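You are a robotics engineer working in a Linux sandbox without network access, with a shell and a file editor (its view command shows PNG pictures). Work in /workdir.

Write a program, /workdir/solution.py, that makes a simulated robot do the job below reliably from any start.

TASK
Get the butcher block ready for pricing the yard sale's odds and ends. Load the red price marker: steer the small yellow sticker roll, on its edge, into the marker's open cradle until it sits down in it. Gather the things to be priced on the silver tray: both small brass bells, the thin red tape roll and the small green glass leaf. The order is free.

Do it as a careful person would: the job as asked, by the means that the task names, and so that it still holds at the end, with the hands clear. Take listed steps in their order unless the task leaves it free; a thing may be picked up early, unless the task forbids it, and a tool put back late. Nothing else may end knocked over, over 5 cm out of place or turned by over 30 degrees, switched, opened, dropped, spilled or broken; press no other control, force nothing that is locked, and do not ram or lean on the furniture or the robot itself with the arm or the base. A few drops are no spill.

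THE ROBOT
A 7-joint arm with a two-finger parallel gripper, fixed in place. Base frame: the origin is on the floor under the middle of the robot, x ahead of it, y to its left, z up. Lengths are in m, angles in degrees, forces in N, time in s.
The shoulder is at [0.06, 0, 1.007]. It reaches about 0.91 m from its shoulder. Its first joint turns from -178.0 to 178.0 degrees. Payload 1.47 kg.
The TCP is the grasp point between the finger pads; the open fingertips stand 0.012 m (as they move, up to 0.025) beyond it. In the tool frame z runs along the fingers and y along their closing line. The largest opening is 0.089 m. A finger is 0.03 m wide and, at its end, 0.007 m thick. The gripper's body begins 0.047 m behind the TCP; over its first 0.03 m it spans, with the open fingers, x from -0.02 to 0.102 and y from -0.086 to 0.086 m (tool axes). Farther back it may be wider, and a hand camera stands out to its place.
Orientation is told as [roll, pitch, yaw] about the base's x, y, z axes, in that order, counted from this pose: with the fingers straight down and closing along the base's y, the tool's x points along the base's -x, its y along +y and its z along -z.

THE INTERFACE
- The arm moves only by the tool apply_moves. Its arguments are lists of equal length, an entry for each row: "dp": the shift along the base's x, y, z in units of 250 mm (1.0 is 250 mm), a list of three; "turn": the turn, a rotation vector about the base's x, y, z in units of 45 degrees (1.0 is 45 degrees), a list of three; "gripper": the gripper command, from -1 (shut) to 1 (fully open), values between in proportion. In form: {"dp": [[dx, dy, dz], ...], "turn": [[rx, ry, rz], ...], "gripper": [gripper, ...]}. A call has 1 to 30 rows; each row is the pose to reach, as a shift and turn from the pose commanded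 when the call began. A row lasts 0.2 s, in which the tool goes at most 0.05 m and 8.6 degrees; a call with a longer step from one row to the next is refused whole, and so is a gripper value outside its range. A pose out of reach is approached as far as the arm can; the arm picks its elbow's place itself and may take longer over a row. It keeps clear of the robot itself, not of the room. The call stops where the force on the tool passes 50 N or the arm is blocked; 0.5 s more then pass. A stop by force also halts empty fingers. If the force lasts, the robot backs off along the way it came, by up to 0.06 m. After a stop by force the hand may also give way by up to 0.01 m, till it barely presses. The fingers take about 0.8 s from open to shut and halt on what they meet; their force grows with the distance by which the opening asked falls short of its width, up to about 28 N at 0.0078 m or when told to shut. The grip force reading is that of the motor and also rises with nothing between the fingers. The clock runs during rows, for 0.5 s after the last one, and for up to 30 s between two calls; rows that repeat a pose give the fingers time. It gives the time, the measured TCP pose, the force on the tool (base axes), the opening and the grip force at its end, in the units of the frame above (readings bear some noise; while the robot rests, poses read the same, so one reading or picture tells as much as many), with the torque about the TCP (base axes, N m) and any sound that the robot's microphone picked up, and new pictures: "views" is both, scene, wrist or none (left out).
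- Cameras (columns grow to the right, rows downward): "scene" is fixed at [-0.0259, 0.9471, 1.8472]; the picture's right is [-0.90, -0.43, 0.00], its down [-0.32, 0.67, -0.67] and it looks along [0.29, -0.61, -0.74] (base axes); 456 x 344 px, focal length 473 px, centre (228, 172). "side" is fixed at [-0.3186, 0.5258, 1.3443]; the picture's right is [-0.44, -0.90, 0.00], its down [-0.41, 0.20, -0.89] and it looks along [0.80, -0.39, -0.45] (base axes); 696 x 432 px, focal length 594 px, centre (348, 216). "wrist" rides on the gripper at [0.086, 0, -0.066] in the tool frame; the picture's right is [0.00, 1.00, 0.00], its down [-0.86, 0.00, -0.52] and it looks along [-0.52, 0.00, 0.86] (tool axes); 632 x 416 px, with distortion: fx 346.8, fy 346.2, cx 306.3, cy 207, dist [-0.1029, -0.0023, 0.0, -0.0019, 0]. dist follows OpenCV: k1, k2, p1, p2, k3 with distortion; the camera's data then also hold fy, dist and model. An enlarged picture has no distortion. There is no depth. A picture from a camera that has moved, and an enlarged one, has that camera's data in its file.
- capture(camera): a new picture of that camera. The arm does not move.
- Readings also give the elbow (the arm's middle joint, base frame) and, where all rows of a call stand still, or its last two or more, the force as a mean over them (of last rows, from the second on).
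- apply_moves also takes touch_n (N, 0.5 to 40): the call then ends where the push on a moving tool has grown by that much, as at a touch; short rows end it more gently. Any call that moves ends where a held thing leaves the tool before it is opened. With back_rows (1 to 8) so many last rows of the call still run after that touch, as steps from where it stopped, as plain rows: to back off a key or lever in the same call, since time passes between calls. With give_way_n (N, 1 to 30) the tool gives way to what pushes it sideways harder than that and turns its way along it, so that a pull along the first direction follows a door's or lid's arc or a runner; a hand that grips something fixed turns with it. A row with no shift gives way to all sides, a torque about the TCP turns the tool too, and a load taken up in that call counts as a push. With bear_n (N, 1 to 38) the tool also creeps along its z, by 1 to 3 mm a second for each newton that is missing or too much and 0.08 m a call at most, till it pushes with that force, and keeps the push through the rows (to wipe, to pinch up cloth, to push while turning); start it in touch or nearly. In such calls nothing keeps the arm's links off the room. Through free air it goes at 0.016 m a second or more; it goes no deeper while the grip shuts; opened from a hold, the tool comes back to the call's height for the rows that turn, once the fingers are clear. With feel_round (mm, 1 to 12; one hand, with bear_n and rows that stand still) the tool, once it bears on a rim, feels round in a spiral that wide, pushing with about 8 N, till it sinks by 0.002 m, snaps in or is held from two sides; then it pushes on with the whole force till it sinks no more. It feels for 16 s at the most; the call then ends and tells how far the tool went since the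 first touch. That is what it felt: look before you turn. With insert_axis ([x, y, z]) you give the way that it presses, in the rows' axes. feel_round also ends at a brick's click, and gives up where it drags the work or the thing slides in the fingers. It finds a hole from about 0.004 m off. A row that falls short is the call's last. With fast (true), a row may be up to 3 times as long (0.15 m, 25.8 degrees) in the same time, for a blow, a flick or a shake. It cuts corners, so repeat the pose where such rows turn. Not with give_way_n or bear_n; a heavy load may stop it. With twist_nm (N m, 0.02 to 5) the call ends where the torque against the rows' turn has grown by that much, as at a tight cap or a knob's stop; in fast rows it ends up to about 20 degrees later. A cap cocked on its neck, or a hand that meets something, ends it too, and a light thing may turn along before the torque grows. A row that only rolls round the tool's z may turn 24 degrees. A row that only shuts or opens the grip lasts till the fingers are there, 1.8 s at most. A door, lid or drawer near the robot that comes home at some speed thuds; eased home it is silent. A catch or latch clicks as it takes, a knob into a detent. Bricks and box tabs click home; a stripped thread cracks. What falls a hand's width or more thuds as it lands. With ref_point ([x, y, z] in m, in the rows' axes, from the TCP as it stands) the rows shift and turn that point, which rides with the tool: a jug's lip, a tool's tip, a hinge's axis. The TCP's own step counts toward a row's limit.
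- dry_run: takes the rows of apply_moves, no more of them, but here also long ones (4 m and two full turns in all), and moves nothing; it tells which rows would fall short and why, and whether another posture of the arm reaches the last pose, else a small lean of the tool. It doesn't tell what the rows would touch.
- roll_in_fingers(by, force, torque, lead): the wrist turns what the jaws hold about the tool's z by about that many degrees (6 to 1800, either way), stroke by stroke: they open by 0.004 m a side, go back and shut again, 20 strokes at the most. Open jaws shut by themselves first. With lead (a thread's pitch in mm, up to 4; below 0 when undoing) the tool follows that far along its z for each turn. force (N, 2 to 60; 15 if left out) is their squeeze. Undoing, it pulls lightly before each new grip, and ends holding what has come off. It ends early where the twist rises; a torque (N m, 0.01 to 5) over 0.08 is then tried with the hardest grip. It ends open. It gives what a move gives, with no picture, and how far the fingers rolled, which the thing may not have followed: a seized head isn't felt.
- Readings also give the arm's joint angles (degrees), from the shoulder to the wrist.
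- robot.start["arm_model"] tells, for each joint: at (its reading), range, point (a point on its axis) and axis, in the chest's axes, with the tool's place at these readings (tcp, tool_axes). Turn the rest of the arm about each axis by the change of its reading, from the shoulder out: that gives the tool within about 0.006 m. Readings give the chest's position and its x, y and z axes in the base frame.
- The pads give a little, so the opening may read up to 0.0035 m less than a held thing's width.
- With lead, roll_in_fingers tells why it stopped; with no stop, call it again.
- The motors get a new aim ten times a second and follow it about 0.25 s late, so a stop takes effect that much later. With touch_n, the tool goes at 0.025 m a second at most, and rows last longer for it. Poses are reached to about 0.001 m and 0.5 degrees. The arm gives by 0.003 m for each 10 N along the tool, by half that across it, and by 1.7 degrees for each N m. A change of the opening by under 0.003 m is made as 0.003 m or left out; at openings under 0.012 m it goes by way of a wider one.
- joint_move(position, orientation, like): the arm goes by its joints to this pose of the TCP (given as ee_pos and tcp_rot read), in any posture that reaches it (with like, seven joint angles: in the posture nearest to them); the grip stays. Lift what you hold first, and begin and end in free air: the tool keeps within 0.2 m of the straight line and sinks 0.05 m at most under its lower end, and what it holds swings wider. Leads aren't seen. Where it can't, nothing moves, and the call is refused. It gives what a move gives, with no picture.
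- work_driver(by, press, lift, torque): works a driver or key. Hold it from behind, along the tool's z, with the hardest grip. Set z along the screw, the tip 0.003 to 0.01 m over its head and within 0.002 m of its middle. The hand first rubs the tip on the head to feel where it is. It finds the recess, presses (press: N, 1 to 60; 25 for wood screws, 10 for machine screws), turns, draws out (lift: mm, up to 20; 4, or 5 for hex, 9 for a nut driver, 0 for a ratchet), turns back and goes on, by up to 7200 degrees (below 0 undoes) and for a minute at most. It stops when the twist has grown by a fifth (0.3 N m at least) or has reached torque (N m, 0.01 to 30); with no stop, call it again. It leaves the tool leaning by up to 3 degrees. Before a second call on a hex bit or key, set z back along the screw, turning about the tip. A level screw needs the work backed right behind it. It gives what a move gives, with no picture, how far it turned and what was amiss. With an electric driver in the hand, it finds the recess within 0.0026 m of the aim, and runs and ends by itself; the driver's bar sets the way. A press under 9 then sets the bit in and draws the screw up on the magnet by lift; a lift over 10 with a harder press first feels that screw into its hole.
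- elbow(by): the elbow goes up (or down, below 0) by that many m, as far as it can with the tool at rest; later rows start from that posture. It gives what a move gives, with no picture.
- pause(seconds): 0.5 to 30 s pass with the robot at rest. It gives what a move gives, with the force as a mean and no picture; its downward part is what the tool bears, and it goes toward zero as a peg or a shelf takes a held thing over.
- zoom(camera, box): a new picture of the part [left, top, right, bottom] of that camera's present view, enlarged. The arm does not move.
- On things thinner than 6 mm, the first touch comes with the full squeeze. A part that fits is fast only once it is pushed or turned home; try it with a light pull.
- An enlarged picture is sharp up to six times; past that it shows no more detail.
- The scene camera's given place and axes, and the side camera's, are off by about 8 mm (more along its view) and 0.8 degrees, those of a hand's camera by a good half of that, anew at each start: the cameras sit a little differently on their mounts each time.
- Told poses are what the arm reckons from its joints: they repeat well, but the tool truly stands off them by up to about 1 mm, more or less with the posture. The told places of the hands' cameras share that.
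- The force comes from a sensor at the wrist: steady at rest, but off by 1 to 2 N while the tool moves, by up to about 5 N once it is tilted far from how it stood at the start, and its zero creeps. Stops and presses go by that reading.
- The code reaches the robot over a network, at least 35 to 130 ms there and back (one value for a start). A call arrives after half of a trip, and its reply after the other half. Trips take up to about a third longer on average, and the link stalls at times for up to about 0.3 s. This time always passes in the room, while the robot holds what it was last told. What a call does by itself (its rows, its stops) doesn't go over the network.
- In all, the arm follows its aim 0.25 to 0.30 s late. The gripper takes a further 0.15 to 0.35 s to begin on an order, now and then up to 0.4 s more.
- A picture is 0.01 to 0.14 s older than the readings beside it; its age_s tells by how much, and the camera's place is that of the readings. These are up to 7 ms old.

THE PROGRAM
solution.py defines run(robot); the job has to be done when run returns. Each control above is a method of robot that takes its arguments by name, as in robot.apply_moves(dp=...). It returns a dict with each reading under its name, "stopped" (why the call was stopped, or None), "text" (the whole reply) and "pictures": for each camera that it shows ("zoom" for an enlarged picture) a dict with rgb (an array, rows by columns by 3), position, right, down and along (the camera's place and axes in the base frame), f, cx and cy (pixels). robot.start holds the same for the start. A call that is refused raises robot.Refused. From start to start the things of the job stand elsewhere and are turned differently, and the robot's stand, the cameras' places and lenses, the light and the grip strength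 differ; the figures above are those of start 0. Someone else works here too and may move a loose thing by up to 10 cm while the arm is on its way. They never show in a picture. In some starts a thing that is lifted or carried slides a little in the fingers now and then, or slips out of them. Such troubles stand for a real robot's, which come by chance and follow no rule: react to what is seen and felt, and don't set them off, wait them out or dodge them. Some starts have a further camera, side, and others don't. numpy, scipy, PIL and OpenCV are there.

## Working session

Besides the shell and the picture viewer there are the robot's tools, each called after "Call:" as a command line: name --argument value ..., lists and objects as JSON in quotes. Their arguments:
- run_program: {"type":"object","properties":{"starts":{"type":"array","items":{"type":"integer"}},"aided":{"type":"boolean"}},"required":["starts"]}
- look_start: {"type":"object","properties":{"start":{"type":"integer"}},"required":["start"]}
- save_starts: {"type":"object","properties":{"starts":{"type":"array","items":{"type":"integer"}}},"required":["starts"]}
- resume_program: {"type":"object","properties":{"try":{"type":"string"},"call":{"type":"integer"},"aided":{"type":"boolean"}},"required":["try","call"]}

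Start 0 reads:
t: 0.0
ee_pos: [0.3918, 0.0043, 1.0655]
tcp_rot: [-0.1, 0.0, 0.0]
force: [0.0, 0.0, 0.0]
ft_torque: [0.0, 0.0, 0.0]
opening: 0.0888
grasp_force: 0.0
joint angles: [82.2, -58.8, -47.6, 123.9, -40.1, 101.0, -136.5]
elbow: [0.0669, -0.2349, 1.189]
chest position: [0.0, 0.0002, 1.0069]
chest axes: [[1.0, 0.0, 0.0], [0.0, 1.0, 0.0], [0.0, 0.0, 1.0]]
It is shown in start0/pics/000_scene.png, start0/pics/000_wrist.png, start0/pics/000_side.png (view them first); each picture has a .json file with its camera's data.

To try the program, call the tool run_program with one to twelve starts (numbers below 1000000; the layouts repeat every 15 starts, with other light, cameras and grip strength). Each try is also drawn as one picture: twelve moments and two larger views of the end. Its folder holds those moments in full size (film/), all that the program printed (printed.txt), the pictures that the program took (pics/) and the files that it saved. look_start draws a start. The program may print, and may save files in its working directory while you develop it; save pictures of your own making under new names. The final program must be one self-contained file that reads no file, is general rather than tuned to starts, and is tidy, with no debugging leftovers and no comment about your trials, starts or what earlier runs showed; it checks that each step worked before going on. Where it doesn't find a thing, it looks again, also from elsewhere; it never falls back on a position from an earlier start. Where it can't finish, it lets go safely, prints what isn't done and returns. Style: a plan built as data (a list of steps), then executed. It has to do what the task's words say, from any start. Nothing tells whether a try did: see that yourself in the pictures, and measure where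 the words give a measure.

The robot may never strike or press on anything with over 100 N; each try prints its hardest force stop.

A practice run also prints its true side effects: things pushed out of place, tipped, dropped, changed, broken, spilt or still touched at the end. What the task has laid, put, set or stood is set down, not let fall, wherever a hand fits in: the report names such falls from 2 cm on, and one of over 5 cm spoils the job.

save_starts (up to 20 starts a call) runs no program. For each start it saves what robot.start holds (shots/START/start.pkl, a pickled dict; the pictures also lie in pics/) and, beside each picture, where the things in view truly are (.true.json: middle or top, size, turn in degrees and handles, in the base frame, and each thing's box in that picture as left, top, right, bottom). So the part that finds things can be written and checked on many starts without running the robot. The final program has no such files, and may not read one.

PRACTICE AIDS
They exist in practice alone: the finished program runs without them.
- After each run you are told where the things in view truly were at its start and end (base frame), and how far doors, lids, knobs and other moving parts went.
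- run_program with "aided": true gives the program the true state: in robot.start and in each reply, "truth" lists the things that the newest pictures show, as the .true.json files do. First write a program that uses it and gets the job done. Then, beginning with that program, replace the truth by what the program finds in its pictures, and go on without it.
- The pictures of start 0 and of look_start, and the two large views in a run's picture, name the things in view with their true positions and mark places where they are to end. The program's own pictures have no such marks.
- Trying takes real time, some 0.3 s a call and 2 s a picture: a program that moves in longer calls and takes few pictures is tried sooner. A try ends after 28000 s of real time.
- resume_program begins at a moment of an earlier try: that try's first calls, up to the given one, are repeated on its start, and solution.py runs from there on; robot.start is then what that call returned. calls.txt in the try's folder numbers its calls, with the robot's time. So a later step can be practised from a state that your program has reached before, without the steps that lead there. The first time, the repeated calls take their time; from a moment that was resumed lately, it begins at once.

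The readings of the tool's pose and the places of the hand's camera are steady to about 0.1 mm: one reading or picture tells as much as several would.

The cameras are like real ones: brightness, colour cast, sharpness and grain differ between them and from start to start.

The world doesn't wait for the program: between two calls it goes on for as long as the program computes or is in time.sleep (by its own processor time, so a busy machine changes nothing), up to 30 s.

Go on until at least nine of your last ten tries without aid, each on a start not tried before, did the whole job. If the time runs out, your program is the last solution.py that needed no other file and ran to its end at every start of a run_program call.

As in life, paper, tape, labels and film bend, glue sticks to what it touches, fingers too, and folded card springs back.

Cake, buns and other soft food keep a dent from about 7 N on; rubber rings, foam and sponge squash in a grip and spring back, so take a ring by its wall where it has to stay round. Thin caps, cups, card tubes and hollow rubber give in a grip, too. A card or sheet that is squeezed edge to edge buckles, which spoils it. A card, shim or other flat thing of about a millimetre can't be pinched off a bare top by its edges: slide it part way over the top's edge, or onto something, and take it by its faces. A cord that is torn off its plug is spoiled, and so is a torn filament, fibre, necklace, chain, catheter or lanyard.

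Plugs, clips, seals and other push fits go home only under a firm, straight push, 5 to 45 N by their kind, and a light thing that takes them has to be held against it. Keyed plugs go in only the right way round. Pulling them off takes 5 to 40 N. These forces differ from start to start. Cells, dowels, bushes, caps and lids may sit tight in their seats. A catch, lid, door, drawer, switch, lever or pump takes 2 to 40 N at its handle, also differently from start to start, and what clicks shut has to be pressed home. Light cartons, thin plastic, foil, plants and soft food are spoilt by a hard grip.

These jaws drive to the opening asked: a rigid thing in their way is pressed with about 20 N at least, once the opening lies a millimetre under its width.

View /workdir/start0/pics/000_scene.png

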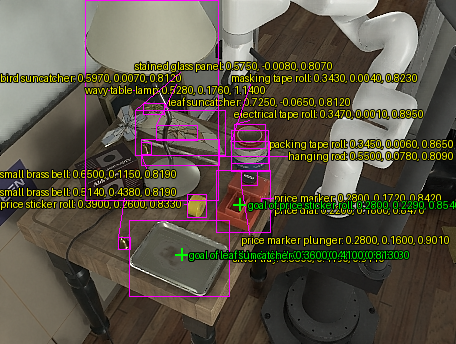

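View /workdir/start0/pics/000_wrist.png

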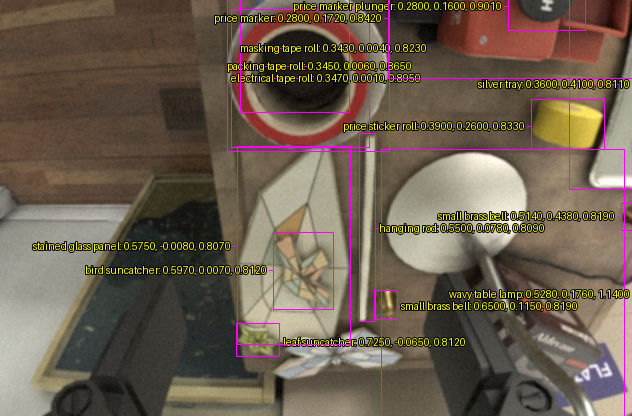

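View /workdir/start0/pics/000_side.png

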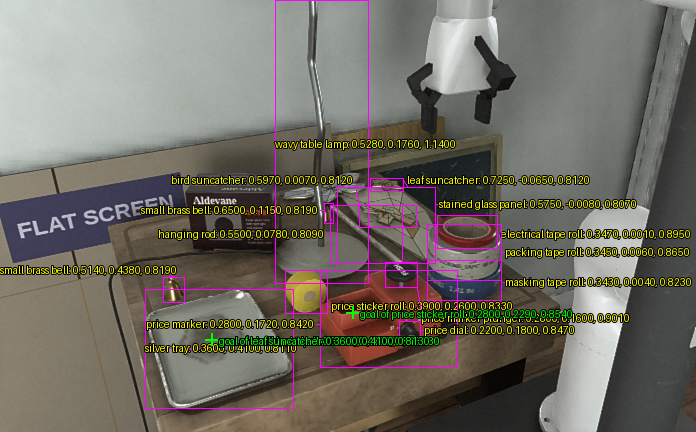

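```bash
cd /workdir; find . -type f | head -50; for f in start0/pics/*.json; do echo $f; cat $f; echo; done; nproc; free -g; python3 -c "import cv2, numpy, scipy; print(cv2.__version__, numpy.__version__, scipy.__version__)"; pip list 2>/dev/null
```

```text
./start0/pics/000_scene.png
./start0/pics/000_wrist.json
./start0/pics/000_scene.json
./start0/pics/000_wrist.png
./start0/pics/000_side.json
./start0/pics/000_side.png
start0/pics/000_scene.json
{"position": [-0.0259, 0.9471, 1.8472], "right": [-0.9032, -0.4292, 0.0], "down": [-0.3186, 0.6705, -0.6701], "along": [0.2876, -0.6052, -0.7423], "f": 472.6, "cx": 228.0, "cy": 172.0, "age_s": 0.107}
start0/pics/000_side.json
{"position": [-0.3186, 0.5258, 1.3443], "right": [-0.436, -0.8999, 0.0], "down": [-0.409, 0.1981, -0.8908], "along": [0.8016, -0.3884, -0.4544], "f": 593.5, "cx": 348.0, "cy": 216.0, "age_s": 0.135}
start0/pics/000_wrist.json
{"position": [0.3052, 0.0046, 1.1314], "right": [-0.0018, 1.0, -0.0017], "down": [0.8562, 0.0023, 0.5167], "along": [0.5167, -0.0006, -0.8562], "f": 346.8, "cx": 306.3, "cy": 207.0, "fy": 346.2, "dist": [-0.1029, -0.0023, 0.0, -0.0019, 0], "model": "radial", "age_s": 0.117}
2
               total        used        free      shared  buff/cache   available
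Mem:               3           0           3           0           0           3
Swap:              0           0           0
4.12.0 2.3.5 1.16.1
```

Call:
save_starts --starts '[0,1,2,3,4,5,6,7,8,9,10,11,12,13,14]'

```text
shots/0: start.pkl, pics/000_scene.true.json, pics/000_wrist.true.json, pics/000_side.true.json
shots/1: start.pkl, pics/000_scene.true.json, pics/000_wrist.true.json, pics/000_side.true.json
shots/2: start.pkl, pics/000_scene.true.json, pics/000_wrist.true.json, pics/000_side.true.json
shots/3: start.pkl, pics/000_scene.true.json, pics/000_wrist.true.json, pics/000_side.true.json
shots/4: start.pkl, pics/000_scene.true.json, pics/000_wrist.true.json, pics/000_side.true.json
shots/5: start.pkl, pics/000_scene.true.json, pics/000_wrist.true.json, pics/000_side.true.json
shots/6: start.pkl, pics/000_scene.true.json, pics/000_wrist.true.json, pics/000_side.true.json
shots/7: start.pkl, pics/000_scene.true.json, pics/000_wrist.true.json, pics/000_side.true.json
shots/8: start.pkl, pics/000_scene.true.json, pics/000_wrist.true.json, pics/000_side.true.json
shots/9: start.pkl, pics/000_scene.true.json, pics/000_wrist.true.json, pics/000_side.true.json
shots/10: start.pkl, pics/000_scene.true.json, pics/000_wrist.true.json, pics/000_side.true.json
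shots/11: start.pkl, pics/000_scene.true.json, pics/000_wrist.true.json, pics/000_side.true.json
shots/12: start.pkl, pics/000_scene.true.json, pics/000_wrist.true.json, pics/000_side.true.json
shots/13: start.pkl, pics/000_scene.true.json, pics/000_wrist.true.json, pics/000_side.true.json
shots/14: start.pkl, pics/000_scene.true.json, pics/000_wrist.true.json, pics/000_side.true.json
```

```bash
cd /workdir; ls -la shots/0 shots/0/pics; python3 - <<'E'
import json,pickle
for c in ['scene','wrist','side']:
    print(c); print(open(f'shots/0/pics/000_{c}.true.json').read())
s=pickle.load(open('shots/0/start.pkl','rb'))
for k,v in s.items():
    if k=='pictures':
        for c,p in v.items(): print(c,{a:(b if a!='rgb' else b.shape) for a,b in p.items()})
    else: print(k,repr(v))
E
```

```text
shots/0:
total 2128
drwxr-xr-x  3 agent agent    4096 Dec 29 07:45 .
drwxr-xr-x 17 agent agent    4096 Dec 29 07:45 ..
drwxr-xr-x  2 agent agent    4096 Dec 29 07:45 pics
-rw-r--r--  1 agent agent 2164478 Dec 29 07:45 start.pkl

shots/0/pics:
total 1076
drwxr-xr-x 2 agent agent   4096 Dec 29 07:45 .
drwxr-xr-x 3 agent agent   4096 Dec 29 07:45 ..
-rw-r--r-- 1 agent agent    200 Jan  1  1970 000_scene.json
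-rw-r--r-- 1 agent agent 245585 Jan  1  1970 000_scene.png
-rw-r--r-- 1 agent agent   2834 Jan  1  1970 000_scene.true.json
-rw-r--r-- 1 agent agent    198 Jan  1  1970 000_side.json
-rw-r--r-- 1 agent agent 411015 Jan  1  1970 000_side.png
-rw-r--r-- 1 agent agent   2835 Jan  1  1970 000_side.true.json
-rw-r--r-- 1 agent agent    274 Jan  1  1970 000_wrist.json
-rw-r--r-- 1 agent agent 407508 Jan  1  1970 000_wrist.png
-rw-r--r-- 1 agent agent   2803 Jan  1  1970 000_wrist.true.json
scene
{"time_s": 0.0, "things": [{"name": "price sticker roll", "centre": [0.39, 0.26, 0.833], "size": [0.03, 0.057, 0.057], "yaw": 0.0, "tilt": 0, "foot_top_z": [0.805, 0.862], "box": [187, 194, 206, 217]}, {"name": "price marker cradle", "top": [0.28, 0.229, 0.854], "size": [0.034, 0.06], "yaw": 0.0}, {"name": "electrical tape roll", "centre": [0.347, 0.001, 0.895], "size": [0.092, 0.088, 0.012], "yaw": 0.0, "tilt": 0, "foot_top_z": [0.889, 0.901], "box": [234, 124, 265, 148]}, {"name": "silver tray", "centre": [0.36, 0.41, 0.811], "size": [0.22, 0.16, 0.012], "yaw": 0.0, "tilt": 0, "foot_top_z": [0.805, 0.817], "box": [129, 220, 229, 296]}, {"name": "small brass bell", "centre": [0.514, 0.438, 0.819], "size": [0.032, 0.032, 0.028], "yaw": 42.0, "tilt": 0, "foot_top_z": [0.805, 0.833], "box": [118, 237, 130, 249]}, {"name": "small brass bell", "centre": [0.65, 0.115, 0.819], "size": [0.032, 0.032, 0.028], "yaw": 14.0, "tilt": 0, "foot_top_z": [0.805, 0.833], "box": [141, 142, 151, 154]}, {"name": "leaf suncatcher", "centre": [0.725, -0.065, 0.812], "size": [0.08, 0.052, 0.005], "yaw": 30.0, "tilt": 0, "foot_top_z": [0.81, 0.815], "box": [143, 103, 164, 114]}, {"name": "packing tape roll", "centre": [0.345, 0.006, 0.865], "size": [0.112, 0.107, 0.048], "yaw": 40.0, "tilt": 0, "foot_top_z":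 [0.841, 0.889], "box": [231, 130, 268, 163]}, {"name": "wavy table lamp", "centre": [0.528, 0.176, 1.14], "size": [0.293, 0.293, 0.668], "yaw": 0.0, "tilt": 1, "foot_top_z": [0.803, 1.478], "box": [85, 0, 218, 200]}, {"name": "masking tape roll", "centre": [0.343, 0.004, 0.823], "size": [0.116, 0.11, 0.036], "yaw": 0.0, "tilt": 0, "foot_top_z": [0.805, 0.841], "box": [231, 141, 269, 171]}, {"name": "price marker plunger", "centre": [0.28, 0.16, 0.901], "handles": [[0.28, 0.16, 0.905]], "moves": "slides", "axis": [0.0, 0.0, -1.0], "now": -0.0, "shut_open": [0.0, 0.014], "box": [241, 171, 257, 185]}, {"name": "price marker", "centre": [0.28, 0.172, 0.842], "size": [0.1, 0.184, 0.075], "yaw": 0.0, "tilt": 0, "foot_top_z": [0.805, 0.88], "box": [216, 170, 270, 232]}, {"name": "hanging rod", "centre": [0.55, 0.078, 0.809], "size": [0.27, 0.009, 0.009], "yaw": 3.0, "tilt": 0, "foot_top_z": [0.805, 0.814], "box": [141, 139, 219, 165]}, {"name": "bird suncatcher", "centre": [0.597, 0.007, 0.812], "size": [0.13, 0.065, 0.005], "yaw": 20.0, "tilt": 0, "foot_top_z": [0.81, 0.815], "box": [156, 125, 197, 140]}, {"name": "price dial", "centre": [0.22, 0.18, 0.847], "handles": [[0.217, 0.18, 0.847]], "moves": "turns", "axis": [1.0, 0.0, 0.0], "pivot": [0.229, 0.18, 0.847], "now": 0.0, "shut_open": [0.0, 140.0], "box": [261, 198, 270, 208]}, {"name": "stained glass panel", "centre": [0.575, -0.008, 0.807], "size": [0.32, 0.137, 0.005], "yaw": -4.0, "tilt": 0, "foot_top_z": [0.805, 0.81], "box": [135, 110, 225, 155]}]}
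wrist
{"time_s": 0.0, "things": [{"name": "price sticker roll", "centre": [0.39, 0.26, 0.833], "size": [0.03, 0.057, 0.057], "yaw": 0.0, "tilt": 0, "foot_top_z": [0.805, 0.862], "box": [531, 99, 604, 149]}, {"name": "price marker cradle", "top": [0.28, 0.229, 0.854], "size": [0.034, 0.06], "yaw": 0.0}, {"name": "electrical tape roll", "centre": [0.347, 0.001, 0.895], "size": [0.092, 0.088, 0.012], "yaw": 0.0, "tilt": 0, "foot_top_z": [0.889, 0.901], "box": [231, 9, 369, 147]}, {"name": "silver tray", "centre": [0.36, 0.41, 0.811], "size": [0.22, 0.16, 0.012], "yaw": 0.0, "tilt": 0, "foot_top_z": [0.805, 0.817], "box": [569, -23, 667, 189]}, {"name": "small brass bell", "centre": [0.514, 0.438, 0.819], "size": [0.032, 0.032, 0.028], "yaw": 42.0, "tilt": 0, "foot_top_z": [0.805, 0.833], "box": [621, 203, 649, 230]}, {"name": "small brass bell", "centre": [0.65, 0.115, 0.819], "size": [0.032, 0.032, 0.028], "yaw": 14.0, "tilt": 0, "foot_top_z": [0.805, 0.833], "box": [374, 290, 397, 319]}, {"name": "leaf suncatcher", "centre": [0.725, -0.065, 0.812], "size": [0.08, 0.052, 0.005], "yaw": 30.0, "tilt": 0, "foot_top_z": [0.81, 0.815], "box": [236, 323, 279, 356]}, {"name": "packing tape roll", "centre": [0.345, 0.006, 0.865], "size": [0.112, 0.107, 0.048], "yaw": 40.0, "tilt": 0, "foot_top_z": [0.841, 0.889], "box": [227, -11, 389, 151]}, {"name": "wavy table lamp", "centre": [0.528, 0.176, 1.14], "size": [0.293, 0.293, 0.668], "yaw": 0.0, "tilt": 1, "foot_top_z": [0.803, 1.478], "box": [381, 149, 624, 461]}, {"name": "masking tape roll", "centre": [0.343, 0.004, 0.823], "size": [0.116, 0.11, 0.036], "yaw": 0.0, "tilt": 0, "foot_top_z": [0.805, 0.841], "box": [240, -14, 349, 112]}, {"name": "price marker plunger", "centre": [0.28, 0.16, 0.901], "handles": [[0.28, 0.16, 0.905]],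 "moves": "slides", "axis": [0.0, 0.0, -1.0], "now": -0.0, "shut_open": [0.0, 0.014], "box": [508, -46, 585, 30]}, {"name": "price marker", "centre": [0.28, 0.172, 0.842], "size": [0.1, 0.184, 0.075], "yaw": 0.0, "tilt": 0, "foot_top_z": [0.805, 0.88], "box": [388, -58, 651, 78]}, {"name": "hanging rod", "centre": [0.55, 0.078, 0.809], "size": [0.27, 0.009, 0.009], "yaw": 3.0, "tilt": 0, "foot_top_z": [0.805, 0.814], "box": [359, 133, 375, 321]}, {"name": "bird suncatcher", "centre": [0.597, 0.007, 0.812], "size": [0.13, 0.065, 0.005], "yaw": 20.0, "tilt": 0, "foot_top_z": [0.81, 0.815], "box": [273, 232, 333, 309]}, {"name": "price dial", "centre": [0.22, 0.18, 0.847], "handles": [[0.217, 0.18, 0.847]], "moves": "turns", "axis": [1.0, 0.0, 0.0], "pivot": [0.229, 0.18, 0.847], "now": 0.0, "shut_open": [0.0, 140.0]}, {"name": "stained glass panel", "centre": [0.575, -0.008, 0.807], "size": [0.32, 0.137, 0.005], "yaw": -4.0, "tilt": 0, "foot_top_z": [0.805, 0.81], "box": [237, 146, 350, 344]}]}
side
{"time_s": 0.0, "things": [{"name": "price sticker roll", "centre": [0.39, 0.26, 0.833], "size": [0.03, 0.057, 0.057], "yaw": 0.0, "tilt": 0, "foot_top_z": [0.805, 0.862], "box": [285, 270, 327, 313]}, {"name": "price marker cradle", "top": [0.28, 0.229, 0.854], "size": [0.034, 0.06], "yaw": 0.0}, {"name": "electrical tape roll", "centre": [0.347, 0.001, 0.895], "size": [0.092, 0.088, 0.012], "yaw": 0.0, "tilt": 0, "foot_top_z": [0.889, 0.901], "box": [437, 215, 497, 248]}, {"name": "silver tray", "centre": [0.36, 0.41, 0.811], "size": [0.22, 0.16, 0.012], "yaw": 0.0, "tilt": 0, "foot_top_z": [0.805, 0.817], "box": [145, 289, 293, 408]}, {"name": "small brass bell", "centre": [0.514, 0.438, 0.819], "size": [0.032, 0.032, 0.028], "yaw": 42.0, "tilt": 0, "foot_top_z": [0.805, 0.833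], "box": [163, 277, 184, 302]}, {"name": "small brass bell", "centre": [0.65, 0.115, 0.819], "size": [0.032, 0.032, 0.028], "yaw": 14.0, "tilt": 0, "foot_top_z": [0.805, 0.833], "box": [324, 203, 333, 223]}, {"name": "leaf suncatcher", "centre": [0.725, -0.065, 0.812], "size": [0.08, 0.052, 0.005], "yaw": 30.0, "tilt": 0, "foot_top_z": [0.81, 0.815], "box": [370, 178, 403, 191]}, {"name": "packing tape roll", "centre": [0.345, 0.006, 0.865], "size": [0.112, 0.107, 0.048], "yaw": 40.0, "tilt": 0, "foot_top_z": [0.841, 0.889], "box": [427, 224, 501, 280]}, {"name": "wavy table lamp", "centre": [0.528, 0.176, 1.14], "size": [0.293, 0.293, 0.668], "yaw": 0.0, "tilt": 1, "foot_top_z": [0.803, 1.478], "box": [275, 0, 368, 283]}, {"name": "masking tape roll", "centre": [0.343, 0.004, 0.823], "size": [0.116, 0.11, 0.036], "yaw": 0.0, "tilt": 0, "foot_top_z": [0.805, 0.841], "box": [427, 260, 501, 300]}, {"name": "price marker plunger", "centre": [0.28, 0.16, 0.901], "handles": [[0.28, 0.16, 0.905]], "moves": "slides", "axis": [0.0, 0.0, -1.0], "now": -0.0, "shut_open": [0.0, 0.014], "box": [385, 262, 417, 287]}, {"name": "price marker", "centre": [0.28, 0.172, 0.842], "size": [0.1, 0.184, 0.075], "yaw": 0.0, "tilt": 0, "foot_top_z": [0.805, 0.88], "box": [320, 270, 457, 367]}, {"name": "hanging rod", "centre": [0.55, 0.078, 0.809], "size": [0.27, 0.009, 0.009], "yaw": 3.0, "tilt": 0, "foot_top_z": [0.805, 0.814], "box": [330, 205, 402, 263]}, {"name": "bird suncatcher", "centre": [0.597, 0.007, 0.812], "size": [0.13, 0.065, 0.005], "yaw": 20.0, "tilt": 0, "foot_top_z": [0.81, 0.815], "box": [359, 205, 416, 227]}, {"name": "price dial", "centre": [0.22, 0.18, 0.847], "handles": [[0.217, 0.18, 0.847]], "moves": "turns", "axis": [1.0, 0.0, 0.0], "pivot": [0.229, 0.18, 0.847], "now":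 0.0, "shut_open": [0.0, 140.0], "box": [399, 321, 420, 342]}, {"name": "stained glass panel", "centre": [0.575, -0.008, 0.807], "size": [0.32, 0.137, 0.005], "yaw": -4.0, "tilt": 0, "foot_top_z": [0.805, 0.81], "box": [337, 187, 435, 263]}]}
stopped None
text 't: 0.0\nee_pos: [0.3918, 0.0043, 1.0655]\ntcp_rot: [-0.1, 0.0, 0.0]\nforce: [0.0, 0.0, 0.0]\nft_torque: [0.0, 0.0, 0.0]\nopening: 0.0888\ngrasp_force: 0.0\njoint angles: [82.2, -58.8, -47.6, 123.9, -40.1, 101.0, -136.5]\nelbow: [0.0669, -0.2349, 1.189]\nchest position: [0.0, 0.0002, 1.0069]\nchest axes: [[1.0, 0.0, 0.0], [0.0, 1.0, 0.0], [0.0, 0.0, 1.0]]'
t 0.0
ee_pos [0.3918, 0.0043, 1.0655]
tcp_rot [-0.1, 0.0, 0.0]
force [0.0, 0.0, 0.0]
ft_torque [0.0, 0.0, 0.0]
opening 0.0888
grasp_force 0.0
joint angles [82.2, -58.8, -47.6, 123.9, -40.1, 101.0, -136.5]
elbow [0.0669, -0.2349, 1.189]
chest position [0.0, 0.0002, 1.0069]
chest axes [[1.0, 0.0, 0.0], [0.0, 1.0, 0.0], [0.0, 0.0, 1.0]]
scene {'position': array([-0.0259,  0.9471,  1.8472]), 'right': array([-0.9032, -0.4292,  0.    ]), 'down': array([-0.3186,  0.6705, -0.6701]), 'along': array([ 0.2876, -0.6052, -0.7423]), 'f': 472.6, 'cx': 228.0, 'cy': 172.0, 'age_s': 0.107, 'rgb': (344, 456, 3)}
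wrist {'position': array([0.3052, 0.0046, 1.1314]), 'right': array([-0.0018,  1.    , -0.0017]), 'down': array([0.8562, 0.0023, 0.5167]), 'along': array([ 5.167e-01, -6.000e-04, -8.562e-01]), 'f': 346.8, 'cx': 306.3, 'cy': 207.0, 'fy': 346.2, 'dist': array([-0.1029, -0.0023,  0.    , -0.0019,  0.    ]), 'model': 'radial', 'age_s': 0.117, 'rgb': (416, 632, 3)}
side {'position': array([-0.3186,  0.5258,  1.3443]), 'right': array([-0.436 , -0.8999,  0.    ]), 'down': array([-0.409 ,  0.1981, -0.8908]), 'along': array([ 0.8016, -0.3884, -0.4544]), 'f': 593.5, 'cx': 348.0, 'cy': 216.0, 'age_s': 0.135, 'rgb': (432, 696, 3)}
arm_model {'at': [82.16, -58.78, -47.63, 123.87, -40.08, 101.02, -136.47], 'range': [[-175.0, 175.0], [-116.0, 118.0], [-175.0, 175.0], [-3.0, 181.0], [-175.0, 175.0], [-95.0, 178.0], [-175.0, 175.0]], 'point': [[0.06, 0.0, 0.0], [0.06, 0.0, 0.0], [0.0258, -0.2482, 0.1519], [0.0667, -0.2354, 0.1821], [0.3369, -0.0478, 0.3053], [0.3369, -0.0478, 0.3053], [0.3919, 0.0044, 0.2082]], 'axis': [[0.0, 0.0, 1.0], [-0.9907, 0.1364, 0.0], [-0.1167, -0.8472, 0.5183], [-0.6154, 0.4713, 0.6318], [0.7123, 0.6758, 0.1897], [-0.6882, 0.7255, -0.0004], [-0.0007, -0.0013, -1.0]], 'slides': [False, False, False, False, False, False, False], 'tcp': [0.3918, 0.0042, 0.0584], 'tool_axes': [[-1.0, 0.0007, 0.0007], [0.0007, 1.0, -0.0013], [-0.0007, -0.0013, -1.0]]}
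```

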